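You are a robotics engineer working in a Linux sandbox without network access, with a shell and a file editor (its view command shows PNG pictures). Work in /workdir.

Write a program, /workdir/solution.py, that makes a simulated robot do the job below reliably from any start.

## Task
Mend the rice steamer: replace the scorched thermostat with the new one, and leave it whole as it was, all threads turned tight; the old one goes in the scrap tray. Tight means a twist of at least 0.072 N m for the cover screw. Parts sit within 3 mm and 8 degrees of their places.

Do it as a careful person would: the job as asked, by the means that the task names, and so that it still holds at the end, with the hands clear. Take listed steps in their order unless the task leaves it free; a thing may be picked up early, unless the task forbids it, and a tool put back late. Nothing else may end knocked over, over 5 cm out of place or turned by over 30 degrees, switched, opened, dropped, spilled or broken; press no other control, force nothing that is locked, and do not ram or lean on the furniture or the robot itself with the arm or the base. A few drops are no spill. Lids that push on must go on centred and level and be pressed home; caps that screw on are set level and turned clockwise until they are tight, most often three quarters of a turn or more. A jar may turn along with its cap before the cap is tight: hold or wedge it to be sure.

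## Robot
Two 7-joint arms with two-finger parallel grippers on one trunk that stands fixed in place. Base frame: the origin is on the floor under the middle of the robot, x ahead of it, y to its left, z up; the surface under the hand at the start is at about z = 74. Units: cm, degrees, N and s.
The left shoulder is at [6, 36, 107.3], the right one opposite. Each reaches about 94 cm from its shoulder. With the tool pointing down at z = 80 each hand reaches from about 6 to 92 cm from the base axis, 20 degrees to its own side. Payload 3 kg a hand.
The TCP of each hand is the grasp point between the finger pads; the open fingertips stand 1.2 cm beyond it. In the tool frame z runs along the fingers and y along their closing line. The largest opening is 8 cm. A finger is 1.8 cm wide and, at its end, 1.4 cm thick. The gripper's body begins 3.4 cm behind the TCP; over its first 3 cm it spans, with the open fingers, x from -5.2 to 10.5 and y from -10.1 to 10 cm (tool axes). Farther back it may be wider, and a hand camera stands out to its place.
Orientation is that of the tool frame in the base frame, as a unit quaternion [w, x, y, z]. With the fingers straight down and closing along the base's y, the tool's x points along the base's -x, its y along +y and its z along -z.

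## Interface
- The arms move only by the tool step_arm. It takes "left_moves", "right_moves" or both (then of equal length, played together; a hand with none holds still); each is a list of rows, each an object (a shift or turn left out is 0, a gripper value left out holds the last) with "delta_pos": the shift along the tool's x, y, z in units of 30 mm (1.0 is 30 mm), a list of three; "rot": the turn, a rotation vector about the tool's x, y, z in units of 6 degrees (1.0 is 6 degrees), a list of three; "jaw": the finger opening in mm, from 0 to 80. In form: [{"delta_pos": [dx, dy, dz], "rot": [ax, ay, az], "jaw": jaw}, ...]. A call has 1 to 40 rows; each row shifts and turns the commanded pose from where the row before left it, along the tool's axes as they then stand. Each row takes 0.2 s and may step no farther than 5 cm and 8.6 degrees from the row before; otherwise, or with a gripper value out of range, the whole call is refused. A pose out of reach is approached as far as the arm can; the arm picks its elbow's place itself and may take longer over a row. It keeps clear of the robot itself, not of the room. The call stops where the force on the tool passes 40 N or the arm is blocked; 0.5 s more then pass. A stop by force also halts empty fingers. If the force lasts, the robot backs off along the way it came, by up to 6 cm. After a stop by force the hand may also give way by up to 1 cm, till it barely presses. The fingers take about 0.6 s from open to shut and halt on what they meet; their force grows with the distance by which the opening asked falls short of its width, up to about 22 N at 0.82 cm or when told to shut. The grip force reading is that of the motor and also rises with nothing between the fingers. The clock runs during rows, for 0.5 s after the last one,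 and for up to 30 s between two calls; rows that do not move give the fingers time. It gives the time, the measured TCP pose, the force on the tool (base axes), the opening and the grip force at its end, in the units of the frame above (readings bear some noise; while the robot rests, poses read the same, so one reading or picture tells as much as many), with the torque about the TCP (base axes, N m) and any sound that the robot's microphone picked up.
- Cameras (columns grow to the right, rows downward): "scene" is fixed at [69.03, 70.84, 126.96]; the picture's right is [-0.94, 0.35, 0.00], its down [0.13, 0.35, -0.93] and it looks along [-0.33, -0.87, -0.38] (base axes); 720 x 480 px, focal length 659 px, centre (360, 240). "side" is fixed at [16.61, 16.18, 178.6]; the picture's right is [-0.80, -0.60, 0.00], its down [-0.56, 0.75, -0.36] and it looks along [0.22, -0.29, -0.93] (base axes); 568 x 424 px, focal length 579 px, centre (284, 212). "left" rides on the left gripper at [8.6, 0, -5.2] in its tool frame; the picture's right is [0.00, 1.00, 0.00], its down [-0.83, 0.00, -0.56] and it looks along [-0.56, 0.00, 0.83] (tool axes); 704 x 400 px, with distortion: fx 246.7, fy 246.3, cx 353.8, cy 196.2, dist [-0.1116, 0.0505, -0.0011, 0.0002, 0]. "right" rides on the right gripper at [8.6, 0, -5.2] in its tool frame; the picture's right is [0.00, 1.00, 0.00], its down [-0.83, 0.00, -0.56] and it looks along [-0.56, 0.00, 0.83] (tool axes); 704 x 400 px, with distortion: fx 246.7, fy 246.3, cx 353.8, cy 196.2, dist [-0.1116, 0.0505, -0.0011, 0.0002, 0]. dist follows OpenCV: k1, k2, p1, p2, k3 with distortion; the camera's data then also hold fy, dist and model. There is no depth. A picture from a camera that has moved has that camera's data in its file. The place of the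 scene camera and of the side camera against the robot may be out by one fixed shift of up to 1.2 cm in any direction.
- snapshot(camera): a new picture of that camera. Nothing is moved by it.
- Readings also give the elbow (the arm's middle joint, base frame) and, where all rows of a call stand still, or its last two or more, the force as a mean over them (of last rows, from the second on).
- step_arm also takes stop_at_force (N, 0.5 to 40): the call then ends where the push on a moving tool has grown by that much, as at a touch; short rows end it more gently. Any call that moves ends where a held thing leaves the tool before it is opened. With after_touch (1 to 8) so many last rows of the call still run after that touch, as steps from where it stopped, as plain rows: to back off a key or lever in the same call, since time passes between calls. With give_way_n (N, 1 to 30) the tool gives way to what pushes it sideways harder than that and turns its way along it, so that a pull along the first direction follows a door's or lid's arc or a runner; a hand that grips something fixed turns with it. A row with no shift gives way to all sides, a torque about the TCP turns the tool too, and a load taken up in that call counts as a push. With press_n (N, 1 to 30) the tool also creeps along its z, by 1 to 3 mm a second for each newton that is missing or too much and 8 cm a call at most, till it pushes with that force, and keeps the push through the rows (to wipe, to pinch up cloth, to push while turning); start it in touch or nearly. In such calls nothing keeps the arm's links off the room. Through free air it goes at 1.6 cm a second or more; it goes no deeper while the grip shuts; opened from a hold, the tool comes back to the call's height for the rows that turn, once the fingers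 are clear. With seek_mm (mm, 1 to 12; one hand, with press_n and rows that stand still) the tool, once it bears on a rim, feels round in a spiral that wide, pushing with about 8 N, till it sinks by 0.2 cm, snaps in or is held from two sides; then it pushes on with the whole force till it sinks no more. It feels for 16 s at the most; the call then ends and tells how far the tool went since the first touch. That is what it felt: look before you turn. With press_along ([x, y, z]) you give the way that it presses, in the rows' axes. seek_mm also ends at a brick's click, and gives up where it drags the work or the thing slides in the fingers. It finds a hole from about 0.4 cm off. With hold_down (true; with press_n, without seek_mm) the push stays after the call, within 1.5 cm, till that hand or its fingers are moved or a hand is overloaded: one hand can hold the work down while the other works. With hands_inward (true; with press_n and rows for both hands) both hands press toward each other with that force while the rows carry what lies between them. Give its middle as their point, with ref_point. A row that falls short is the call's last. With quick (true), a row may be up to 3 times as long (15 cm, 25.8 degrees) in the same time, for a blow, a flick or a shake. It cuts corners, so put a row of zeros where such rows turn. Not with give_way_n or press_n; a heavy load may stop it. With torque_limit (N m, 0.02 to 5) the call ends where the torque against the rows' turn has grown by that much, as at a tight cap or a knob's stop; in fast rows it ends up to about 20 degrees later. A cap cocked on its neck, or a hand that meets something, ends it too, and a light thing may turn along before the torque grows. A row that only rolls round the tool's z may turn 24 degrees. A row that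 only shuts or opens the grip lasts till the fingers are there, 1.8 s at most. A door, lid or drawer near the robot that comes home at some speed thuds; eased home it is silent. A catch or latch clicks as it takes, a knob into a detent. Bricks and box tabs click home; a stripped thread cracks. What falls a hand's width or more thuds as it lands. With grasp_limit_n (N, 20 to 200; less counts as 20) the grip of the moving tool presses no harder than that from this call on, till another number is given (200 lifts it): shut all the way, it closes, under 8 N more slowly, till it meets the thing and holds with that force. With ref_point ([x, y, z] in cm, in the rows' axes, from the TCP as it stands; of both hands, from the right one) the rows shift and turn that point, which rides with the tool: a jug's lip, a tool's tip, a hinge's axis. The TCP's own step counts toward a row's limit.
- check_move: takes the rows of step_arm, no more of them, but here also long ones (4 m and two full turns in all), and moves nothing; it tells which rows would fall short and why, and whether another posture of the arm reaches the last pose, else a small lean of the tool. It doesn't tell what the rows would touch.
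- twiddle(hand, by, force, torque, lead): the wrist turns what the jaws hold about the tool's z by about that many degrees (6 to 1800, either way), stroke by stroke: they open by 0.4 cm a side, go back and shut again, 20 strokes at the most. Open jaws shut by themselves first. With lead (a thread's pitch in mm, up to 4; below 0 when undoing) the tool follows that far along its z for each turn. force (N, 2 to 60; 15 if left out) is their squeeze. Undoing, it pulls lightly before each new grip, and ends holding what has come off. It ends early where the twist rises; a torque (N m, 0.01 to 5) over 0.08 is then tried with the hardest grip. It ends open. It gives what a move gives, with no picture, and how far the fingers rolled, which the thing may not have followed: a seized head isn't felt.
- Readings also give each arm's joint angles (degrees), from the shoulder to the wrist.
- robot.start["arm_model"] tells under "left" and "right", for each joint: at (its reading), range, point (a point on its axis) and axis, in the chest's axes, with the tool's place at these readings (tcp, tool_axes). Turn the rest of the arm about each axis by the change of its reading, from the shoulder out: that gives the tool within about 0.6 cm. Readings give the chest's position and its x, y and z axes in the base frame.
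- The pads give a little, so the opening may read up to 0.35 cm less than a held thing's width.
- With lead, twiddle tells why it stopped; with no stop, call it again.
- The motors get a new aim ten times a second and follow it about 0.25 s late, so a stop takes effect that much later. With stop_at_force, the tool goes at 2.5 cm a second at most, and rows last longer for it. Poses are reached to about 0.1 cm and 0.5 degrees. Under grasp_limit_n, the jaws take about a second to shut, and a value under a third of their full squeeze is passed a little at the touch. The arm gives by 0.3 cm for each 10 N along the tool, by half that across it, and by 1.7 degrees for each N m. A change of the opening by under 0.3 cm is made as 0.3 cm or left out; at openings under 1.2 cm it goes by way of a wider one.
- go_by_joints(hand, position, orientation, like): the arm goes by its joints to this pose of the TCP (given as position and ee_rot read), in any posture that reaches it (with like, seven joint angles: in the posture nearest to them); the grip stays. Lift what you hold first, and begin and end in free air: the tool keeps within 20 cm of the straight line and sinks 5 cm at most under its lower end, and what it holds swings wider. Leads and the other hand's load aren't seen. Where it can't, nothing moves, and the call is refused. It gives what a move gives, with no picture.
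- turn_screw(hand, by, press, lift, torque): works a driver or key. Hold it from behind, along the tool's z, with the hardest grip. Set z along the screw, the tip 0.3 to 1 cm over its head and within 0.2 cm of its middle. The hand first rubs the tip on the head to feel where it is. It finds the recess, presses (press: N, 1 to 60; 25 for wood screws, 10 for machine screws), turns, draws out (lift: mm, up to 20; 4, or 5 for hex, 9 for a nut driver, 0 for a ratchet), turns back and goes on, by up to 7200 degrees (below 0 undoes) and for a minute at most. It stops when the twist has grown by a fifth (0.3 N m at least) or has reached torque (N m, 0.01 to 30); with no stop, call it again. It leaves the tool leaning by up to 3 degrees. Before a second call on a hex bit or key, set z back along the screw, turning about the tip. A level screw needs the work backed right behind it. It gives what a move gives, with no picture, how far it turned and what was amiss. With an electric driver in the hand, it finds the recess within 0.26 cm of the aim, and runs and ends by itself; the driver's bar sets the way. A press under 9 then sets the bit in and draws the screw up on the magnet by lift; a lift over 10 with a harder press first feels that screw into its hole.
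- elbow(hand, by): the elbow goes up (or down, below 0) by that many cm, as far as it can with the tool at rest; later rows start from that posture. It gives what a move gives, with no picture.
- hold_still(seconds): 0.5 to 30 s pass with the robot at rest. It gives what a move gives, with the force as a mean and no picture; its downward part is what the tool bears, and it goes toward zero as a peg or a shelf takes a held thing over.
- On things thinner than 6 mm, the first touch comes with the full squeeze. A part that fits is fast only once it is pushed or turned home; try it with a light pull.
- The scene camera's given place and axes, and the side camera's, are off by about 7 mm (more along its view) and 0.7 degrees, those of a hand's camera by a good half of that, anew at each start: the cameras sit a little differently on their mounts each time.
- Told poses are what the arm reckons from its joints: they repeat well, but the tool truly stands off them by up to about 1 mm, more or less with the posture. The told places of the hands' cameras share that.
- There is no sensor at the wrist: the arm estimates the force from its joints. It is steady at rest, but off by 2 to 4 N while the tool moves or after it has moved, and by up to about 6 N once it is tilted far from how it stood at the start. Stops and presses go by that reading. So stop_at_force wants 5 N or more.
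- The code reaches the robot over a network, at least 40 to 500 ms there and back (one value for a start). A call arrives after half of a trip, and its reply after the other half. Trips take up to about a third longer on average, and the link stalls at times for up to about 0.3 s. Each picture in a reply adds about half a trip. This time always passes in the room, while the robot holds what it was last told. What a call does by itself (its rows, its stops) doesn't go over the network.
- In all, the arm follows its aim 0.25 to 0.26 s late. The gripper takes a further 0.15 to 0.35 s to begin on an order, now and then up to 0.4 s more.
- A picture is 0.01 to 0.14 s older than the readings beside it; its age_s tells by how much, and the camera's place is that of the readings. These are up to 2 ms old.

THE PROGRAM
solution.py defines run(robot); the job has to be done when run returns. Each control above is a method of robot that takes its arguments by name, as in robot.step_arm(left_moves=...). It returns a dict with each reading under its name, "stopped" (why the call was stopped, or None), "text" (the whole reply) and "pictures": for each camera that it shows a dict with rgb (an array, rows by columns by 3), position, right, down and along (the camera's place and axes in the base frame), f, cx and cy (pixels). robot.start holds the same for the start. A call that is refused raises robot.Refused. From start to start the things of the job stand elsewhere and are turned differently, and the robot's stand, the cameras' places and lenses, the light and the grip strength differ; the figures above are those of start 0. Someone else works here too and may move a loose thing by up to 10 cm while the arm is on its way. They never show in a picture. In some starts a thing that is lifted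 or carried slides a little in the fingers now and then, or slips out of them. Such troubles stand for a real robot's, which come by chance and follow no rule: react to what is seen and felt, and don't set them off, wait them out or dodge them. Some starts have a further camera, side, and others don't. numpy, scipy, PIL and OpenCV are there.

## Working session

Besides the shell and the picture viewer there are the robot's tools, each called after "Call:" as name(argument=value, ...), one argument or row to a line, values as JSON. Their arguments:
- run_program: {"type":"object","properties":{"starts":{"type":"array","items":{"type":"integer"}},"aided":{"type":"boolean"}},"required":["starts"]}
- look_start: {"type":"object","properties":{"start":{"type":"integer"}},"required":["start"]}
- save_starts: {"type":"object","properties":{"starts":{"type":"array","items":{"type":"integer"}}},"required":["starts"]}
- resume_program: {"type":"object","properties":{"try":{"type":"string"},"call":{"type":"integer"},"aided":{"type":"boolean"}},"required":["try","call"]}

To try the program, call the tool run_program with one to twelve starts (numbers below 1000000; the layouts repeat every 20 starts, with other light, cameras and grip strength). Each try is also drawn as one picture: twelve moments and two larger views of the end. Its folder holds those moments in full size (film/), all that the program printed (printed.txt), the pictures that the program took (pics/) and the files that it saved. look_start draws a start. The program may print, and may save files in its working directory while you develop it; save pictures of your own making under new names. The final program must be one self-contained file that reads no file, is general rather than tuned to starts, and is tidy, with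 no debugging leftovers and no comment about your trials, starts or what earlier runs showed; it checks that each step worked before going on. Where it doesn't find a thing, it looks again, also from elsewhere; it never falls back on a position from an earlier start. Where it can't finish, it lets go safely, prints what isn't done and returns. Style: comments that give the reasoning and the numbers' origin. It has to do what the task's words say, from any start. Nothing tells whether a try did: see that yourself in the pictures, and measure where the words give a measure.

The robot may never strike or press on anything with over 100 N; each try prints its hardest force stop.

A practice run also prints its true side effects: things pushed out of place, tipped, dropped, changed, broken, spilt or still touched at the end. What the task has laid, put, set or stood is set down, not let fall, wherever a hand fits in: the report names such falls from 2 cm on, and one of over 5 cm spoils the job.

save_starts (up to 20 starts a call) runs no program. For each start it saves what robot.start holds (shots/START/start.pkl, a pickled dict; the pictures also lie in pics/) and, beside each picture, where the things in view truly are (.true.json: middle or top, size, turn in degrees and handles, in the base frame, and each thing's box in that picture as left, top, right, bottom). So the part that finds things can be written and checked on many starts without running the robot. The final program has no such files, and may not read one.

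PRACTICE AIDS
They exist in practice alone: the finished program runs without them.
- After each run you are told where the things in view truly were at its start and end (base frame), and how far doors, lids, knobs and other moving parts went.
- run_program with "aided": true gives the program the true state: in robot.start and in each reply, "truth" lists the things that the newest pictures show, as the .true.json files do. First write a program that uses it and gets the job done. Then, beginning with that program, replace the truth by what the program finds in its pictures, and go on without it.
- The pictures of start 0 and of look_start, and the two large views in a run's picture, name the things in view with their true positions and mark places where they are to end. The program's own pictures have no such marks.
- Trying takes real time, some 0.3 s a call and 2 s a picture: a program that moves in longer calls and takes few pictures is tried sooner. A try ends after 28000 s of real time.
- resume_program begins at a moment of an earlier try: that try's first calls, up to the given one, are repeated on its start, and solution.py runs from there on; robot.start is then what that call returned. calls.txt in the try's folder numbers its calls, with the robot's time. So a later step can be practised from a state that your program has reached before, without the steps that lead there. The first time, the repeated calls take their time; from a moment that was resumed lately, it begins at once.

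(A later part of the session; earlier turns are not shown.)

```bash
cd /workdir && cat dev/t_rec.py dev/drop.py dev/dB.py dev/hooks.py dev/t_drops.py; ls runs | tail -5; ls runs/063*
```

```text
exec(open('/workdir/dev/e2.py').read())
import time,re
KEYS = {'cover': 'bottom cover', 'lever': 'lever', 'spring': 'spring', 'old': 'scorched', 'new': 'new th', 'driver': 'driver'}
def mkjob(d):
    Arm.__init__=lambda s,r,side: setattr(s,'side',side)
    j=Job(None)
    for k,T in d['things'].items():
        if hasattr(j,k): getattr(j,k).T=T
    j.site=at(j.steamer.p,0)
    return j
def replay(run,s,first,n,key,steamer=None):
    F=sorted(glob.glob('/workdir/runs/%s_start%d/v*.pkl'%(run,s))); k=[i for i,f in enumerate(F) if '/'+first in f][0]
    D=[loadpk(f) for f in F[k:k+n]]
    for d in D: d['v']=View(d['pic'],d['tool'],d['seat'],d['mount'],d['gap'])
    j=mkjob(D[0]); thing=getattr(j,key); land=list(j.landings(thing))
    print('==',run,s,key,'last',thing.p,'steamer',j.steamer.p)
    for f,d in zip(F[k:],D):
        t=tr(d,KEYS[key]) if d.get('truth') else None
        o=f.split('/')[-1][:4]+' tcp %s'%d['tool'][:3,3].round(0); t0=time.process_time()
        for form,thing.T,radius in land:
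            thing.assume(form,thing.T); thing.T,q=j.match(d['v'],thing,radius)
            ok=abs(thing.p[2]-j.resting(thing)[2,3])<3
            o+=' | %s l%.0f %+.2f%s'%(thing.p.round(1),lean(thing.T[:3,2]),q-form.sure,'' if ok else 'x')
        print(o,'%.0fs'%(time.process_time()-t0),(t['centre'],t['tilt']) if t else '')
if __name__=='__main__':
    replay(sys.argv[1],int(sys.argv[2]),sys.argv[3],int(sys.argv[4]),sys.argv[5])


# ======== development harness: lets things go in mid-air to exercise the recovery ========
_D = {'p': 0.0, 'left': {}, 'rng': None}
_grasp0 = Arm.grasp
def _grasp1(self, thing, grip, goal):
    _grasp0(self, thing, grip, goal); rng = _D['rng']; _D['left'].pop(self.side, None)
    if _D.get('budget', 0) > 0 and rng.random() < _D['p'] and 'put_back_spring/grasp' not in _who() + '/grasp' [:0]:
        _D['left'][self.side] = int(rng.integers(4, 8) if rng.random() < 0.15 else rng.integers(8, _D['span']))
Arm.grasp = _grasp1
_play0 = Arm.play
def _play1(self, rows, **o):
    if self.load and not o and self.side in _D['left'] and 'feel_in' not in _who():
        for k, row in enumerate(rows):
            if norm(row.get('delta_pos', 0)) > 0.03:
                _D['left'][self.side] -= 1
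                if _D['left'][self.side] <= 0:
                    del _D['left'][self.side]; _D['budget'] -= 1
                    rows = [dict(r) for r in rows[:k + 2]]; rows[k]['jaw'] = 10 * self.held_by.width + 8
                    _play0(self, rows + [{}]); L('DROP', self.load.name, self.p, _S['tag'])
                    _play0(self, [{'jaw': 0.0}, {}, {}, {}])
                    self.unload(); raise Mishap('dropped onto something')
    return _play0(self, rows, **o)
Arm.play = _play1
def _try(job, step, *args, p=0.0, span=24):
    _D.update(p=p, budget=1, span=span, left={}); t = _S['t']
    try:
        persist(step, *args); ok = True
    except Exception as e:
        ok = False; L(traceback.format_exc() if not isinstance(e, Trouble) else ''); why = e
    if _D['budget'] == 0 or not ok:
        builtins.print(step.__name__, getattr(args[0], 'name', '') if args else '', 'ok' if ok else 'FAIL %s' % why, 't=%d..%d' % (t, _S['t']))
        L('RESULT', step.__name__, 'ok' if ok else 'FAIL %s' % why)
    _D['budget'] = 0; _D['left'] = {}
    if not ok:
        for arm in (job.left, job.right):
            with suppress(Exception):
                if arm.load is not job.spring: persist(job.clear, arm)
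    return ok
def print(*a): L('PRINT', *a)
def _setup(robot):
    _note(robot.start); job = Job(robot); _D['rng'] = np.random.default_rng(int(robot.start['pictures']['left']['rgb'].sum()) % 100000)
    for s in [(job.find_steamer,), (job.calibrate, job.left), (job.survey, job.left, job.battens), (job.calibrate, job.right), (job.survey, job.right, job.driver, job.tray, job.new), (job.find_leaflet,)]: persist(*s)
    return job
def _lift_driver(self):
    self.pick(self.right, self.driver)
    if self.driver_place is None: self.driver_place = self.driver.T
    self.right.travel(MEETING @ inv(self.right.hold), height=HIGH)
Job.lift_driver = _lift_driver
def run(robot):
    job = _setup(robot)
    for s in [(job.undo, job.screws[0]), (job.undo, job.screws[1]), (job.return_driver,)]: persist(*s)
    if _try(job, job.take_off_cover, p=0.6, span=22):
        lever = _try(job, job.take_out_lever, p=1, span=24)
        spring = _try(job, job.take_out_spring, p=0.6, span=24)
        old = _try(job, job.scrap_old, p=1, span=24)
        new = old and _try(job, job.put_in, job.new, p=1, span=24)
        if spring and new:
            _D.update(budget=1)
            if _D['rng'].random() < 0.6:
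                def arm_it(): 
                    if _D['budget'] > 0 and job.left.load: _D['left']['left'] = int(_D['rng'].integers(1, 14))
                    job.put_back_spring()
                arm_it.__self__ = job; arm_it.__name__ = 'put_back_spring'
                spring = _try(job, arm_it)
            else: spring = _try(job, job.put_back_spring)
        if job.left.load: _try(job, job.clear, job.left)
        if lever and new and spring: lever = _try(job, job.put_in, job.lever, p=1, span=24)
        if lever and new and spring: _try(job, job.put_back_cover, p=0.8, span=22)
    for _ in range(3):
        if not (_try(job, job.lift_driver, p=1, span=22) and _try(job, job.return_driver)): break
    L('END elbow', _S['elbow'])


# ======== development hooks: logging only ========
import pickle, sys, time, traceback, builtins
np.set_printoptions(precision=2, suppress=True, linewidth=250)
_log = open('log.txt', 'w'); _S = {'t': 0, 'n': 0, 'truth': {}, 'tag': '', 'job': None, 'elbow': 99}
def L(*a):
    builtins.print('%5.0f' % _S['t'], *a, file=_log); _log.flush()
def print(*a):
    L('PRINT', *a); builtins.print(*a)
KEYS = {'steamer': 'upturned', 'cover': 'bottom cover', 'lever': 'lever', 'spring': 'spring', 'old thermostat': 'scorched', 'new thermostat': 'new th', 'screwdriver': 'driver', 'scrap tray': 'scrap tray'}
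def _note(r):
    if 'time_s' in r: _S['t'] = r['time_s']
    _S['now'] = [t for t in r.get('truth') or [] if 'centre' in t]
def _tr(key): return [t for t in _S.get('now', []) if key in t['name']]
def _show(*keys): return ' ; '.join('%s %s y%s t%s' % (k[:6], t['centre'], t['yaw'], t['tilt']) for k in keys for t in _tr(k))
def _P(T): return '%s y%.1f l%.1f' % (T[:3, 3], heading(T[:3, 0]), lean(T[:3, 2]))
def _who():
    return '/'.join([f.name for f in traceback.extract_stack()[:-2] if not f.name.startswith(('_', '<')) and f.name not in ('persist', 'run', 'go', 'play', 'look', 'refit')][-3:])
def _extra(r):
    x = [l for l in r['text'].split('\n') if l and not l.startswith(('time_s', 'left', 'right', 'chest', 'stopped', 'Stopped', 'truth', 'head pan', 'stops so far'))]
    return 'EXTRA ' + ' / '.join(x)[:300] if x else ''
_play = Arm.play
def _play2(self, rows, **o):
    try: return _play(self, rows, **o)
    finally:
        r = self.reply; _note(r); e = self.read('elbow')[0]; _S['elbow'] = min(_S['elbow'], e)
        keys = [KEYS[self.load.name]] if self.load and self.load.name != 'screwdriver' else ['screw'] if 'press_n' in o else []
        L('   ', self.side[0], _who(), 'n%d' % len(rows), self.p, 'y%.1f' % self.yaw, 'F', self.read('wrist_force'), 'Tz', self.read('torque')[2], 'gap', self.gap, 'J%s' % np.round(self.read('joint angles')[[0, 1, 2]]).astype(int), 'J7', self.read('joint angles')[6], 'E%s' % np.round(self.read('elbow')).astype(int), ('LEANT ' + r['text'].split('leant')[1][:40].replace('\n', ' ')) if 'leant' in r['text'] else '', _show(*keys), ('STOP ' + r['stopped'][8:16] + r['stopped'].split(':', 1)[-1][:70]) if r['stopped'] else '', _extra(r))
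Arm.play = _play2
def _look(self):
    r = self.robot.snapshot(camera=self.side); _note(r); picture = r['pictures'][self.side]
    v = View(picture, self.lens_pose(picture) @ inv(self.seat), self.seat, self.mount, self.gap)
    _S['n'] += 1; pic = dict(picture); pic['png'] = cv2.imencode('.png', pic.pop('rgb'))[1]; job = _S['job']
    tag = 'v%03d_%s_%s_%s' % (_S['n'], self.side[0], _S['tag'], _who().split('/')[-1])
    pickle.dump({'pic': pic, 'side': self.side, 'tool': v.tool, 'seat': self.seat, 'mount': self.mount, 'gap': self.gap, 'floor': self.floor, 'hold': self.hold, 'load': self.load and self.load.name, 'truth': r.get('truth'),
                 'things': {k: t.T for k, t in vars(job).items() if isinstance(t, Thing)}}, open(tag + '.pkl', 'wb'))
    L('   LOOK', tag, 'drift %.3f' % norm(v.tool[:3, 3] - self.p))
    return v
Arm.look = _look
_unwind = Arm.unwind
def _unwind2(self):
    q = self.read('joint angles'); _unwind(self)
    if norm(q - self.read('joint angles')) > 0.5: _note(self.reply); L('   UNWIND', self.side, q, self.read('joint angles'), self.p, self.reply['stopped'])
Arm.unwind = _unwind2
_fit = fit
def fit(views, shape, T, give, *a):
    out = _fit(views, shape, T, give, *a); w = _who()
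    if 'spot' not in w and 'match' not in w: L('   FIT', w, _P(out[0]), 'q %.2f' % out[1], 'd', (inv(T) @ out[0])[:3, 3], rotvec((inv(T) @ out[0])[:3, :3]), out[2] if len(views) > 1 else '')
    else: _S.setdefault('qs', []).append(round(float(out[1]), 2))
    return out
_spot = Job.spot
def _spot2(self, arm, thing, radius):
    T0 = thing.T; _S['qs'] = []; t = time.process_time(); ok = _spot(self, arm, thing, radius)
    L('  SPOT' if ok else '  MISS', thing.name, _P(thing.T), 'moved %.2f' % norm(thing.p - T0[:3, 3]), _S['qs'], '%.1fs' % (time.process_time() - t), _show(KEYS.get(thing.name, '?')))
    return ok
Job.spot = _spot2
_match = Job.match
def _match2(self, view, thing, radius):
    T, q = _match(self, view, thing, radius)
    if 'recover' in _who() and 'spot' not in _who(): L('  MATCH', thing.name, len(thing.shape), _P(T), '%+.2f' % (q - thing.sure), _show(KEYS.get(thing.name, '?')))
    return T, q
Job.match = _match2
_aim = Job.set_tip
def _aim2(self, screw, shift):
    tip = _aim(self, screw, shift); L('  AIM tip', tip, 'screw', carry(self.cover.T, screw.place), 'shift', shift[:2], 'cover yaw %.1f' % heading(self.cover.T[:3, 0])); return tip
Job.set_tip = _aim2
_depth = Job.level
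def _depth2(self, tip):
    d = _depth(self, tip); screw = sys._getframe(1).f_locals['screw']; L('  ENTER' if 'enter' in _who() else '  DEPTH', 'was %.2f now %.2f' % (screw.level, d)); return d
Job.level = _depth2
_persist = persist
def persist(step, *args):
    _S['job'] = step.__self__; _S['tag'] = step.__name__.replace('_', '-')
    L('STEP', step.__name__, [getattr(a, 'name', getattr(a, 'side', getattr(a, 'place', a))) for a in args], 'floors', step.__self__.left.floor, step.__self__.right.floor)
    return _persist(step, *args)
_run = run
def run(robot):
    _note(robot.start)
    try: _run(robot)
    except Exception:
        L(traceback.format_exc()); builtins.print(traceback.format_exc()[-900:])
    L('END elbow', _S['elbow'])
import glob,re,sys,collections
tot=collections.Counter()
for f in sorted(sum([glob.glob('/workdir/runs/%s_start*/log.txt'%r) for r in sys.argv[1:]],[])):
    cur=None
    for l in open(f):
        if ' DROP ' in l: cur=dict(d=l.strip()[:70],name=l.split('DROP ')[1].split(' [')[0],land=None,msgs=[],v=None)
        elif cur is None: continue
        elif 'LOOK' in l and cur['v'] is None: cur['v']=l.split()[2][:4]
        elif ('MATCH' in l or 'SPOT' in l or 'MISS' in l) and cur['name'] in l and cur['land'] is None:
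            m=re.search(r'(\[[-\d., ]+\] y\S+ t\d+)\s*$',l)
            if m: cur['land']=m.group(1)
        elif 'PRINT' in l and 'slipped' not in l: cur['msgs'].append(l.split('again: ')[-1].strip().replace('the ','')[:38])
        elif 'RESULT' in l:
            ok=' ok' in l; tot[cur['name'],ok]+=1
            c=collections.Counter(cur['msgs'])
            print(f.split('/')[-2][-3:],cur['v'],'OK  ' if ok else 'FAIL',cur['d'],'->',cur['land'],'|','; '.join('%s x%d'%kv for kv in c.items()),'' if ok else l.split('FAIL')[1].strip()); cur=None
print(sorted(tot.items()))
063_start257
063_start258
063_start259
063_start260
063_start262
runs/063_start250:
calls.txt
film
film.png
log.txt
pics
printed.txt
solution.py
v001_r_find-steamer_spot.pkl
v002_l_calibrate_spot.pkl
v003_l_calibrate_calibrate.pkl
v004_l_calibrate_calibrate.pkl
v005_l_calibrate_calibrate.pkl
v006_l_calibrate_calibrate.pkl
v007_l_calibrate_calibrate.pkl
v008_l_calibrate_calibrate.pkl
v009_l_survey_spot.pkl
v010_r_calibrate_spot.pkl
v011_r_calibrate_calibrate.pkl
v012_r_calibrate_calibrate.pkl
v013_r_calibrate_calibrate.pkl
v014_r_calibrate_calibrate.pkl
v015_r_calibrate_calibrate.pkl
v016_r_calibrate_calibrate.pkl
v017_r_survey_spot.pkl
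v018_r_survey_spot.pkl
v019_r_survey_spot.pkl
v020_r_find-leaflet_spot.pkl
v021_r_undo_spot.pkl
v022_l_undo_hand_over.pkl
v023_l_undo_gauge_driver.pkl
v024_l_undo_spot.pkl
v025_l_undo_set_tip.pkl
v026_l_undo_set_tip.pkl
v027_l_undo_set_tip.pkl
v028_l_undo_set_tip.pkl
v029_l_undo_set_tip.pkl
v030_l_undo_set_tip.pkl
v031_l_undo_set_tip.pkl
v032_l_undo_set_tip.pkl
v033_l_undo_set_tip.pkl
v034_l_undo_gauge_driver.pkl
v035_l_undo_spot.pkl
v036_l_undo_set_tip.pkl
v037_l_undo_set_tip.pkl
v038_l_undo_set_tip.pkl
v039_l_undo_set_tip.pkl
v040_l_undo_set_tip.pkl
v041_l_undo_set_tip.pkl
v042_l_undo_set_tip.pkl
v043_l_undo_set_tip.pkl
v044_l_undo_set_tip.pkl
v045_l_undo_set_tip.pkl
v046_l_undo_set_tip.pkl
v047_r_return-driver_hand_over.pkl
v048_r_return-driver_spot.pkl
v049_l_take-off-cover_spot.pkl
v050_l_take-off-cover_recover.pkl
v051_l_take-off-cover_recover.pkl
v052_l_take-off-cover_recover.pkl
v053_l_take-off-cover_recover.pkl
v054_l_take-off-cover_recover.pkl
v055_l_take-off-cover_spot.pkl
v056_l_take-off-cover_spot.pkl
v057_l_take-off-cover_spot.pkl
v058_r_take-out-lever_spot.pkl
v059_r_take-out-lever_spot.pkl
v060_r_take-out-lever_spot.pkl
v061_l_take-out-spring_spot.pkl
v062_r_scrap-old_spot.pkl
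v063_r_scrap-old_spot.pkl
v064_r_scrap-old_spot.pkl
v065_r_scrap-old_spot.pkl
v066_r_put-in_spot.pkl
v067_r_put-in_recover.pkl
v068_r_put-in_recover.pkl
v069_r_put-in_recover.pkl
v070_r_put-in_recover.pkl
v071_r_put-in_recover.pkl
v072_r_put-in_spot.pkl
v073_r_put-in_spot.pkl
v074_r_put-in_spot.pkl
v075_r_put-in_seat.pkl
v076_l_put-back-spring_recover.pkl
v077_l_put-back-spring_recover.pkl
v078_l_put-back-spring_recover.pkl
v079_l_put-back-spring_recover.pkl
v080_l_put-back-spring_recover.pkl
v081_l_put-back-spring_spot.pkl
v082_l_put-back-spring_spot.pkl
v083_l_put-back-spring_spot.pkl
v084_l_put-back-spring_spot.pkl
v085_l_put-back-spring_spot.pkl
v086_l_put-back-spring_spot.pkl
v087_r_-lift-driver_spot.pkl
v088_r_return-driver_spot.pkl
v089_r_-lift-driver_spot.pkl
v090_r_-lift-driver_recover.pkl
v091_r_-lift-driver_recover.pkl
v092_r_-lift-driver_recover.pkl
v093_r_-lift-driver_recover.pkl
v094_r_-lift-driver_recover.pkl
v095_r_-lift-driver_spot.pkl
v096_r_-lift-driver_spot.pkl
v097_r_-lift-driver_spot.pkl
v098_r_-lift-driver_spot.pkl
v099_r_-lift-driver_spot.pkl
v100_r_-lift-driver_spot.pkl

runs/063_start251:
calls.txt
film
film.png
log.txt
< truncated lines 318-1174 >
...9_l_take-off-cover_spot.pkl
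v050_l_take-off-cover_spot.pkl
v051_r_take-out-lever_spot.pkl
v052_r_take-out-lever_spot.pkl
v053_r_take-out-lever_spot.pkl
v054_l_take-out-spring_spot.pkl
v055_r_scrap-old_spot.pkl
v056_r_scrap-old_recover.pkl
v057_r_scrap-old_recover.pkl
v058_r_scrap-old_recover.pkl
v059_r_scrap-old_recover.pkl
v060_r_scrap-old_recover.pkl
v061_r_scrap-old_spot.pkl
v062_r_scrap-old_spot.pkl
v063_r_scrap-old_spot.pkl
v064_r_scrap-old_spot.pkl
v065_r_scrap-old_spot.pkl
v066_r_put-in_spot.pkl
v067_r_put-in_recover.pkl
v068_r_put-in_recover.pkl
v069_r_put-in_recover.pkl
v070_r_put-in_recover.pkl
v071_r_put-in_recover.pkl
v072_r_put-in_spot.pkl
v073_r_put-in_spot.pkl
v074_r_put-in_spot.pkl
v075_r_put-in_spot.pkl
v076_r_put-in_seat.pkl
v077_l_put-back-spring_spot.pkl
v078_r_put-in_spot.pkl
v079_r_put-in_recover.pkl
v080_r_put-in_recover.pkl
v081_r_put-in_recover.pkl
v082_r_put-in_recover.pkl
v083_r_put-in_recover.pkl
v084_r_put-in_spot.pkl
v085_r_put-in_spot.pkl
v086_r_put-in_spot.pkl
v087_r_put-in_spot.pkl
v088_r_put-in_spot.pkl
v089_r_put-in_spot.pkl
v090_r_put-in_check_hold.pkl
v091_r_put-in_seat.pkl
v092_l_put-back-cover_spot.pkl
v093_l_put-back-cover_spot.pkl
v094_l_put-back-cover_spot.pkl
v095_l_put-back-cover_spot.pkl
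v096_l_put-back-cover_check_hold.pkl
v097_l_put-back-cover_seat.pkl
v098_r_-lift-driver_spot.pkl
v099_r_return-driver_spot.pkl
v100_r_-lift-driver_spot.pkl
v101_r_return-driver_spot.pkl
v102_r_-lift-driver_spot.pkl
v103_r_-lift-driver_recover.pkl
v104_r_-lift-driver_recover.pkl
v105_r_-lift-driver_recover.pkl
v106_r_-lift-driver_recover.pkl
v107_r_-lift-driver_recover.pkl
v108_r_-lift-driver_spot.pkl
v109_r_-lift-driver_spot.pkl
v110_r_return-driver_spot.pkl

runs/063_start258:
calls.txt
film
film.png
log.txt
pics
printed.txt
solution.py
v001_r_find-steamer_spot.pkl
v002_l_calibrate_spot.pkl
v003_l_calibrate_calibrate.pkl
v004_l_calibrate_calibrate.pkl
v005_l_calibrate_calibrate.pkl
v006_l_calibrate_calibrate.pkl
v007_l_calibrate_calibrate.pkl
v008_l_calibrate_calibrate.pkl
v009_l_survey_spot.pkl
v010_r_calibrate_spot.pkl
v011_r_calibrate_calibrate.pkl
v012_r_calibrate_calibrate.pkl
v013_r_calibrate_calibrate.pkl
v014_r_calibrate_calibrate.pkl
v015_r_calibrate_calibrate.pkl
v016_r_calibrate_calibrate.pkl
v017_r_survey_spot.pkl
v018_r_survey_spot.pkl
v019_r_survey_spot.pkl
v020_r_find-leaflet_spot.pkl
v021_r_undo_spot.pkl
v022_l_undo_hand_over.pkl
v023_l_undo_gauge_driver.pkl
v024_l_undo_spot.pkl
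v025_l_undo_set_tip.pkl
v026_l_undo_set_tip.pkl
v027_l_undo_set_tip.pkl
v028_l_undo_set_tip.pkl
v029_l_undo_set_tip.pkl
v030_l_undo_set_tip.pkl
v031_l_undo_set_tip.pkl
v032_l_undo_set_tip.pkl
v033_l_undo_set_tip.pkl
v034_l_undo_gauge_driver.pkl
v035_l_undo_spot.pkl
v036_l_undo_set_tip.pkl
v037_l_undo_set_tip.pkl
v038_l_undo_set_tip.pkl
v039_l_undo_set_tip.pkl
v040_l_undo_set_tip.pkl
v041_l_undo_set_tip.pkl
v042_l_undo_set_tip.pkl
v043_l_undo_set_tip.pkl
v044_l_undo_set_tip.pkl
v045_l_undo_set_tip.pkl
v046_l_undo_set_tip.pkl
v047_r_return-driver_hand_over.pkl
v048_r_return-driver_spot.pkl
v049_l_take-off-cover_spot.pkl
v050_l_take-off-cover_recover.pkl
v051_l_take-off-cover_recover.pkl
v052_l_take-off-cover_recover.pkl
v053_l_take-off-cover_recover.pkl
v054_l_take-off-cover_recover.pkl
v055_l_take-off-cover_spot.pkl
v056_l_take-off-cover_spot.pkl
v057_l_take-off-cover_spot.pkl
v058_r_take-out-lever_spot.pkl
v059_r_take-out-lever_recover.pkl
v060_r_take-out-lever_recover.pkl
v061_r_take-out-lever_recover.pkl
v062_r_take-out-lever_recover.pkl
v063_r_take-out-lever_recover.pkl
v064_r_take-out-lever_spot.pkl
v065_r_take-out-lever_spot.pkl
v066_r_take-out-lever_spot.pkl
v067_r_take-out-lever_spot.pkl
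v068_r_take-out-lever_spot.pkl
v069_r_take-out-lever_spot.pkl
v070_r_take-out-lever_spot.pkl
v071_r_take-out-lever_spot.pkl
v072_r_take-out-lever_spot.pkl
v073_r_take-out-lever_spot.pkl
v074_r_take-out-lever_spot.pkl
v075_r_take-out-lever_spot.pkl
v076_r_take-out-lever_spot.pkl
v077_r_take-out-lever_spot.pkl
v078_r_take-out-lever_spot.pkl
v079_l_take-out-spring_spot.pkl
v080_r_scrap-old_spot.pkl
v081_r_scrap-old_recover.pkl
v082_r_scrap-old_recover.pkl
v083_r_scrap-old_recover.pkl
v084_r_scrap-old_recover.pkl
v085_r_scrap-old_recover.pkl
v086_r_scrap-old_spot.pkl
v087_r_scrap-old_spot.pkl
v088_r_scrap-old_spot.pkl
v089_r_scrap-old_spot.pkl
v090_r_scrap-old_spot.pkl
v091_r_put-in_spot.pkl
v092_r_put-in_recover.pkl
v093_r_put-in_recover.pkl
v094_r_put-in_recover.pkl
v095_r_put-in_recover.pkl
v096_r_put-in_recover.pkl
v097_r_put-in_spot.pkl
v098_r_put-in_spot.pkl
v099_r_put-in_spot.pkl
v100_r_put-in_spot.pkl
v101_r_put-in_spot.pkl
v102_r_put-in_spot.pkl
v103_r_put-in_spot.pkl
v104_r_put-in_spot.pkl
v105_r_put-in_spot.pkl
v106_r_put-in_spot.pkl
v107_r_-lift-driver_spot.pkl
v108_r_-lift-driver_recover.pkl
v109_r_-lift-driver_recover.pkl
v110_r_-lift-driver_recover.pkl
v111_r_-lift-driver_recover.pkl
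v112_r_-lift-driver_recover.pkl
v113_r_-lift-driver_spot.pkl
v114_r_-lift-driver_spot.pkl
v115_r_return-driver_spot.pkl
v116_r_-lift-driver_spot.pkl
v117_r_-lift-driver_recover.pkl
v118_r_-lift-driver_recover.pkl
v119_r_-lift-driver_recover.pkl
v120_r_-lift-driver_recover.pkl
v121_r_-lift-driver_recover.pkl
v122_r_-lift-driver_spot.pkl
v123_r_-lift-driver_spot.pkl
v124_r_return-driver_spot.pkl
v125_r_-lift-driver_spot.pkl
v126_r_-lift-driver_recover.pkl
v127_r_-lift-driver_recover.pkl
v128_r_-lift-driver_recover.pkl
v129_r_-lift-driver_recover.pkl
v130_r_-lift-driver_recover.pkl
v131_r_-lift-driver_spot.pkl
v132_r_-lift-driver_spot.pkl
v133_r_return-driver_spot.pkl

runs/063_start259:
calls.txt
film
film.png
log.txt
pics
printed.txt
solution.py
v001_r_find-steamer_spot.pkl
v002_l_calibrate_spot.pkl
v003_l_calibrate_calibrate.pkl
v004_l_calibrate_calibrate.pkl
v005_l_calibrate_calibrate.pkl
v006_l_calibrate_calibrate.pkl
v007_l_calibrate_calibrate.pkl
v008_l_calibrate_calibrate.pkl
v009_l_survey_spot.pkl
v010_r_calibrate_spot.pkl
v011_r_calibrate_calibrate.pkl
v012_r_calibrate_calibrate.pkl
v013_r_calibrate_calibrate.pkl
v014_r_calibrate_calibrate.pkl
v015_r_calibrate_calibrate.pkl
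v016_r_calibrate_calibrate.pkl
v017_r_survey_spot.pkl
v018_r_survey_spot.pkl
v019_r_survey_spot.pkl
v020_r_find-leaflet_spot.pkl
v021_r_undo_spot.pkl
v022_l_undo_hand_over.pkl
v023_l_undo_gauge_driver.pkl
v024_l_undo_spot.pkl
v025_l_undo_set_tip.pkl
v026_l_undo_set_tip.pkl
v027_l_undo_set_tip.pkl
v028_l_undo_set_tip.pkl
v029_l_undo_set_tip.pkl
v030_l_undo_set_tip.pkl
v031_l_undo_set_tip.pkl
v032_l_undo_set_tip.pkl
v033_l_undo_set_tip.pkl
v034_l_undo_set_tip.pkl
v035_l_undo_set_tip.pkl
v036_l_undo_set_tip.pkl
v037_l_undo_set_tip.pkl
v038_l_undo_set_tip.pkl
v039_l_undo_gauge_driver.pkl
v040_l_undo_spot.pkl
v041_l_undo_set_tip.pkl
v042_l_undo_set_tip.pkl
v043_l_undo_set_tip.pkl
v044_l_undo_set_tip.pkl
v045_l_undo_set_tip.pkl
v046_l_undo_set_tip.pkl
v047_l_undo_set_tip.pkl
v048_l_undo_set_tip.pkl
v049_l_undo_set_tip.pkl
v050_l_undo_set_tip.pkl
v051_l_undo_set_tip.pkl
v052_r_return-driver_hand_over.pkl
v053_r_return-driver_spot.pkl
v054_l_take-off-cover_spot.pkl
v055_l_take-off-cover_spot.pkl
v056_r_take-out-lever_spot.pkl
v057_r_take-out-lever_recover.pkl
v058_r_take-out-lever_recover.pkl
v059_r_take-out-lever_recover.pkl
v060_r_take-out-lever_recover.pkl
v061_r_take-out-lever_recover.pkl
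v062_r_take-out-lever_spot.pkl
v063_r_take-out-lever_spot.pkl
v064_r_take-out-lever_spot.pkl
v065_r_take-out-lever_spot.pkl
v066_r_take-out-lever_spot.pkl
v067_r_take-out-lever_spot.pkl
v068_r_take-out-lever_spot.pkl
v069_r_take-out-lever_spot.pkl
v070_r_take-out-lever_spot.pkl
v071_r_take-out-lever_spot.pkl
v072_r_take-out-lever_spot.pkl
v073_r_take-out-lever_spot.pkl
v074_r_take-out-lever_spot.pkl
v075_r_take-out-lever_spot.pkl
v076_r_take-out-lever_spot.pkl
v077_r_take-out-lever_spot.pkl
v078_r_take-out-lever_spot.pkl
v079_r_take-out-lever_spot.pkl
v080_r_take-out-lever_spot.pkl
v081_r_take-out-lever_spot.pkl
v082_r_take-out-lever_spot.pkl
v083_r_take-out-lever_spot.pkl
v084_l_take-out-spring_spot.pkl
v085_l_take-out-spring_recover.pkl
v086_l_take-out-spring_recover.pkl
v087_l_take-out-spring_recover.pkl
v088_l_take-out-spring_recover.pkl
v089_l_take-out-spring_recover.pkl
v090_l_take-out-spring_spot.pkl
v091_l_take-out-spring_spot.pkl
v092_l_take-out-spring_spot.pkl
v093_r_scrap-old_spot.pkl
v094_r_scrap-old_recover.pkl
v095_r_scrap-old_recover.pkl
v096_r_scrap-old_recover.pkl
v097_r_scrap-old_recover.pkl
v098_r_scrap-old_recover.pkl
v099_r_scrap-old_spot.pkl
v100_r_scrap-old_spot.pkl
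v101_r_scrap-old_spot.pkl
v102_r_scrap-old_spot.pkl
v103_r_scrap-old_spot.pkl
v104_r_put-in_spot.pkl
v105_r_put-in_spot.pkl
v106_r_put-in_seat.pkl
v107_l_put-back-spring_recover.pkl
v108_l_put-back-spring_recover.pkl
v109_l_put-back-spring_recover.pkl
v110_l_put-back-spring_recover.pkl
v111_l_put-back-spring_recover.pkl
v112_l_put-back-spring_spot.pkl
v113_l_put-back-spring_spot.pkl
v114_l_put-back-spring_spot.pkl
v115_l_put-back-spring_spot.pkl
v116_l_put-back-spring_spot.pkl
v117_l_put-back-spring_spot.pkl
v118_r_-lift-driver_spot.pkl
v119_r_-lift-driver_recover.pkl
v120_r_-lift-driver_recover.pkl
v121_r_-lift-driver_recover.pkl
v122_r_-lift-driver_recover.pkl
v123_r_-lift-driver_recover.pkl
v124_r_-lift-driver_spot.pkl
v125_r_-lift-driver_spot.pkl
v126_r_-lift-driver_recover.pkl
v127_r_-lift-driver_recover.pkl
v128_r_-lift-driver_recover.pkl
v129_r_-lift-driver_recover.pkl
v130_r_-lift-driver_recover.pkl
v131_r_-lift-driver_spot.pkl
v132_r_-lift-driver_spot.pkl
v133_r_-lift-driver_spot.pkl
v134_r_-lift-driver_spot.pkl
v135_r_-lift-driver_spot.pkl
v136_r_return-driver_spot.pkl
v137_r_-lift-driver_spot.pkl
v138_r_return-driver_spot.pkl
v139_r_-lift-driver_spot.pkl
v140_r_return-driver_spot.pkl

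runs/063_start260:
calls.txt
film
film.png
log.txt
pics
printed.txt
solution.py
v001_r_find-steamer_spot.pkl
v002_l_calibrate_spot.pkl
v003_l_calibrate_calibrate.pkl
v004_l_calibrate_calibrate.pkl
v005_l_calibrate_calibrate.pkl
v006_l_calibrate_calibrate.pkl
v007_l_calibrate_calibrate.pkl
v008_l_calibrate_calibrate.pkl
v009_l_survey_spot.pkl
v010_r_calibrate_spot.pkl
v011_r_calibrate_calibrate.pkl
v012_r_calibrate_calibrate.pkl
v013_r_calibrate_calibrate.pkl
v014_r_calibrate_calibrate.pkl
v015_r_calibrate_calibrate.pkl
v016_r_calibrate_calibrate.pkl
v017_r_survey_spot.pkl
v018_r_survey_spot.pkl
v019_r_survey_spot.pkl
v020_r_find-leaflet_spot.pkl
v021_r_undo_spot.pkl
v022_l_undo_hand_over.pkl
v023_l_undo_gauge_driver.pkl
v024_l_undo_spot.pkl
v025_l_undo_set_tip.pkl
v026_l_undo_set_tip.pkl
v027_l_undo_set_tip.pkl
v028_l_undo_set_tip.pkl
v029_l_undo_set_tip.pkl
v030_l_undo_set_tip.pkl
v031_l_undo_set_tip.pkl
v032_l_undo_set_tip.pkl
v033_l_undo_set_tip.pkl
v034_l_undo_gauge_driver.pkl
v035_l_undo_spot.pkl
v036_l_undo_set_tip.pkl
v037_l_undo_set_tip.pkl
v038_l_undo_set_tip.pkl
v039_l_undo_set_tip.pkl
v040_l_undo_set_tip.pkl
v041_l_undo_set_tip.pkl
v042_l_undo_set_tip.pkl
v043_l_undo_set_tip.pkl
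v044_l_undo_set_tip.pkl
v045_r_return-driver_hand_over.pkl
v046_r_return-driver_spot.pkl
v047_l_take-off-cover_spot.pkl
v048_l_take-off-cover_spot.pkl
v049_r_take-out-lever_spot.pkl
v050_r_take-out-lever_spot.pkl
v051_l_take-out-spring_spot.pkl
v052_r_scrap-old_spot.pkl
v053_r_scrap-old_recover.pkl
v054_r_scrap-old_recover.pkl
v055_r_scrap-old_recover.pkl
v056_r_scrap-old_recover.pkl
v057_r_scrap-old_recover.pkl
v058_r_scrap-old_spot.pkl
v059_r_scrap-old_spot.pkl
v060_r_scrap-old_spot.pkl
v061_r_scrap-old_spot.pkl
v062_r_scrap-old_spot.pkl
v063_r_scrap-old_spot.pkl
v064_r_put-in_spot.pkl
v065_r_put-in_recover.pkl
v066_r_put-in_recover.pkl
v067_r_put-in_recover.pkl
v068_r_put-in_recover.pkl
v069_r_put-in_recover.pkl
v070_r_put-in_spot.pkl
v071_r_put-in_spot.pkl
v072_r_put-in_spot.pkl
v073_r_put-in_seat.pkl
v074_l_put-back-spring_spot.pkl
v075_r_put-in_spot.pkl
v076_r_put-in_spot.pkl
v077_r_put-in_check_hold.pkl
v078_r_put-in_seat.pkl
v079_l_put-back-cover_spot.pkl
v080_l_put-back-cover_spot.pkl
v081_l_put-back-cover_spot.pkl
v082_l_put-back-cover_spot.pkl
v083_l_put-back-cover_check_hold.pkl
v084_l_put-back-cover_seat.pkl
v085_r_-lift-driver_spot.pkl
v086_r_return-driver_spot.pkl
v087_r_-lift-driver_spot.pkl
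v088_r_-lift-driver_recover.pkl
v089_r_-lift-driver_recover.pkl
v090_r_-lift-driver_recover.pkl
v091_r_-lift-driver_recover.pkl
v092_r_-lift-driver_recover.pkl
v093_r_-lift-driver_spot.pkl
v094_r_-lift-driver_spot.pkl
v095_r_-lift-driver_spot.pkl
v096_r_return-driver_spot.pkl
v097_r_-lift-driver_spot.pkl
v098_r_-lift-driver_recover.pkl
v099_r_-lift-driver_recover.pkl
v100_r_-lift-driver_recover.pkl
v101_r_-lift-driver_recover.pkl
v102_r_-lift-driver_recover.pkl
v103_r_-lift-driver_spot.pkl
v104_r_-lift-driver_spot.pkl
v105_r_return-driver_spot.pkl

runs/063_start262:
calls.txt
film
film.png
log.txt
pics
printed.txt
solution.py
v001_r_find-steamer_spot.pkl
v002_l_calibrate_spot.pkl
v003_l_calibrate_calibrate.pkl
v004_l_calibrate_calibrate.pkl
v005_l_calibrate_calibrate.pkl
v006_l_calibrate_calibrate.pkl
v007_l_calibrate_calibrate.pkl
v008_l_calibrate_calibrate.pkl
v009_l_survey_spot.pkl
v010_r_calibrate_spot.pkl
v011_r_calibrate_calibrate.pkl
v012_r_calibrate_calibrate.pkl
v013_r_calibrate_calibrate.pkl
v014_r_calibrate_calibrate.pkl
v015_r_calibrate_calibrate.pkl
v016_r_calibrate_calibrate.pkl
v017_r_survey_spot.pkl
v018_r_survey_spot.pkl
v019_r_survey_spot.pkl
v020_r_find-leaflet_spot.pkl
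v021_r_undo_spot.pkl
v022_l_undo_hand_over.pkl
v023_l_undo_gauge_driver.pkl
v024_l_undo_spot.pkl
v025_l_undo_set_tip.pkl
v026_l_undo_set_tip.pkl
v027_l_undo_set_tip.pkl
v028_l_undo_set_tip.pkl
v029_l_undo_set_tip.pkl
v030_l_undo_set_tip.pkl
v031_l_undo_set_tip.pkl
v032_l_undo_set_tip.pkl
v033_l_undo_set_tip.pkl
v034_l_undo_set_tip.pkl
v035_l_undo_gauge_driver.pkl
v036_l_undo_spot.pkl
v037_l_undo_set_tip.pkl
v038_l_undo_set_tip.pkl
v039_l_undo_set_tip.pkl
v040_l_undo_set_tip.pkl
v041_l_undo_set_tip.pkl
v042_l_undo_set_tip.pkl
v043_l_undo_set_tip.pkl
v044_l_undo_set_tip.pkl
v045_l_undo_set_tip.pkl
v046_r_return-driver_hand_over.pkl
v047_r_return-driver_spot.pkl
v048_l_take-off-cover_spot.pkl
v049_l_take-off-cover_spot.pkl
v050_l_take-off-cover_spot.pkl
v051_r_take-out-lever_spot.pkl
v052_r_take-out-lever_spot.pkl
v053_r_take-out-lever_spot.pkl
v054_l_take-out-spring_spot.pkl
v055_r_scrap-old_spot.pkl
v056_r_scrap-old_recover.pkl
v057_r_scrap-old_recover.pkl
v058_r_scrap-old_recover.pkl
v059_r_scrap-old_recover.pkl
v060_r_scrap-old_recover.pkl
v061_r_scrap-old_spot.pkl
v062_r_scrap-old_spot.pkl
v063_r_scrap-old_spot.pkl
v064_r_scrap-old_spot.pkl
v065_r_scrap-old_spot.pkl
v066_r_scrap-old_spot.pkl
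v067_r_scrap-old_spot.pkl
v068_r_scrap-old_spot.pkl
v069_r_-lift-driver_spot.pkl
v070_r_-lift-driver_recover.pkl
v071_r_-lift-driver_recover.pkl
v072_r_-lift-driver_recover.pkl
v073_r_-lift-driver_recover.pkl
v074_r_-lift-driver_recover.pkl
v075_r_-lift-driver_spot.pkl
v076_r_-lift-driver_spot.pkl
v077_r_-lift-driver_spot.pkl
v078_r_-lift-driver_spot.pkl
v079_r_-lift-driver_spot.pkl
v080_r_-lift-driver_spot.pkl
```

```bash
cd /workdir && python3 dev/t_drops.py 063 | grep -E "lever|spring|FAIL" | cut -c1-260
```

```text
250 v059 OK   711 DROP lever [ 50.74 -23.5    4.07] take-out-lever -> [50.8, -23.4, 75.8] y-91.0 t0 |  
250 v076 FAIL 937 DROP spring [50.66 22.64 24.37] put-back-spring -> [50.8, 21.0, 76.4] y-169.0 t90 |  the spring cannot be found
250 v090 FAIL 1066 DROP screwdriver [45.05  0.09 31.01] -lift-driver -> [44.4, 2.2, 89.5] y-102.0 t39 |  the screwdriver cannot be found
251 v063 FAIL 795 DROP lever [ 52.3 -10.8  22. ] take-out-lever -> [56.6, -21.7, 75.8] y99.0 t121 | fingers did not close on lever. x6 the fingers did not close on the lever
251 v101 FAIL 1206 DROP spring [54.78 40.38 27.91] take-out-spring -> [54.7, 38.5, 75.8] y-89.0 t0 |  the spring cannot be found
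251 v136 FAIL 1573 DROP new thermostat [52.94  3.57 21.98] put-in -> [55.2, -3.3, 86.8] y172.0 t141 |  the new thermostat cannot be found
252 v058 FAIL 649 DROP lever [55.61 -3.67 21.95] take-out-lever -> [55.2, 0.3, 86.8] y-90.0 t16 | fingers did not close on lever. x6 the fingers did not close on the lever
252 v082 OK   927 DROP spring [56.35 25.6  27.53] take-out-spring -> [56.6, 23.9, 77.1] y-90.0 t0 |  
252 v091 FAIL 1017 DROP old thermostat [54.84 -3.84 22.02] scrap-old -> [56.3, -3.2, 86.9] y66.0 t132 |  the old thermostat cannot be found
252 v103 FAIL 1156 DROP screwdriver [43.81 -3.22 29.38] -lift-driver -> [46.2, -0.5, 76.6] y-87.0 t78 |  there is no room for a hand at the screwdriver
253 v050 OK   580 DROP lever [ 59.07 -16.47  22.2 ] take-out-lever -> [59.2, -16.5, 75.8] y-90.0 t0 |  
253 v076 FAIL 850 DROP spring [57.86  8.33 22.02] put-back-spring -> [57.7, 11.5, 86.9] y-90.0 t33 | fingers were stopped short of spring. x1; fingers did not close on spring. x5 the spring slipped out of the fingers
254 v055 OK   604 DROP lever [ 62.82 -23.59  22.09] take-out-lever -> [62.8, -23.4, 75.8] y-92.0 t0 |  
254 v082 FAIL 872 DROP spring [57.92  8.3  21.93] put-back-spring -> [57.9, 11.7, 86.6] y-90.0 t14 | fingers did not close on spring. x6 the fingers did not close on the spring
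255 v065 OK   754 DROP lever [ 54.08 -21.34  22.06] take-out-lever -> [53.9, -19.4, 75.8] y-91.0 t0 |  
255 v074 OK   850 DROP spring [52.81  3.55 26.95] take-out-spring -> [52.9, 3.6, 87.6] y-90.0 t0 |  
255 v095 OK   1079 DROP spring [52.82  3.63 21.97] put-back-spring -> [52.9, 3.6, 87.6] y-90.0 t0 |  
255 v104 FAIL 1192 DROP lever [49.33  3.53 21.87] put-in -> [51.9, 9.1, 86.3] y126.0 t121 | right hand was stopped on its way. x1 the lever cannot be found
255 v135 FAIL 1485 DROP screwdriver [44.99 -0.   31.  ] -lift-driver -> [51.2, 3.9, 88.2] y-16.0 t115 |  the screwdriver cannot be found
256 v051 OK   629 DROP lever [ 55.41 -23.46  11.23] take-out-lever -> [55.6, -23.5, 75.8] y-91.0 t0 |  
256 v063 FAIL 749 DROP spring [54.47 36.1  27.91] take-out-spring -> [71.9, 69.0, 75.2] y-144.0 t89 |  the spring cannot be found
257 v052 OK   553 DROP lever [ 55.66 -23.56   4.11] take-out-lever -> [55.6, -23.6, 75.8] y-90.0 t0 |  
257 v079 OK   913 DROP lever [ 55.65 -23.77  22.03] put-in -> [57.3, -24.0, 75.8] y-90.0 t0 |  
258 v059 FAIL 686 DROP lever [56.54 -2.18 22.07] take-out-lever -> [56.2, -0.3, 90.4] y-90.0 t0 | fingers were stopped short of lever. x6 the fingers were stopped short of the lever
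258 v092 FAIL 1081 DROP new thermostat [57.99  8.47 21.92] put-in -> [60.3, 1.8, 86.8] y-42.0 t141 |  the new thermostat cannot be found
259 v057 FAIL 697 DROP lever [44.58 13.57 21.96] take-out-lever -> [45.1, 16.9, 86.3] y-85.0 t0 | fingers did not close on lever. x6 the fingers did not close on the lever
259 v085 OK   1045 DROP spring [52.37 32.57 27.7 ] take-out-spring -> [51.9, 30.7, 77.1] y-94.0 t0 |  
259 v107 FAIL 1306 DROP spring [50.71 24.95 24.28] put-back-spring -> [57.8, 29.0, 76.4] y-149.0 t90 |  the spring cannot be found
262 v052 OK   682 DROP lever [ 50.45 -18.52   4.01] take-out-lever -> [50.8, -18.6, 75.8] y-90.0 t0 |  
262 v056 FAIL 779 DROP old thermostat [43.41  2.54 21.98] scrap-old -> [51.3, 10.4, 87.6] y177.0 t90 | fingers were stopped short of old ther x6 the fingers were stopped short of the old thermostat
262 v070 FAIL 993 DROP screwdriver [45.05 -0.04 31.  ] -lift-driver -> [50.0, 15.8, 87.0] y117.0 t111 |  the screwdriver cannot be found
[(('cover', True), 9), (('lever', False), 5), (('lever', True), 8), (('new thermostat', False), 2), (('new thermostat', True), 6), (('old thermostat', False), 2), (('old thermostat', True), 8), (('screwdriver', False), 4), (('screwdriver', True), 16), (('sprin
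```

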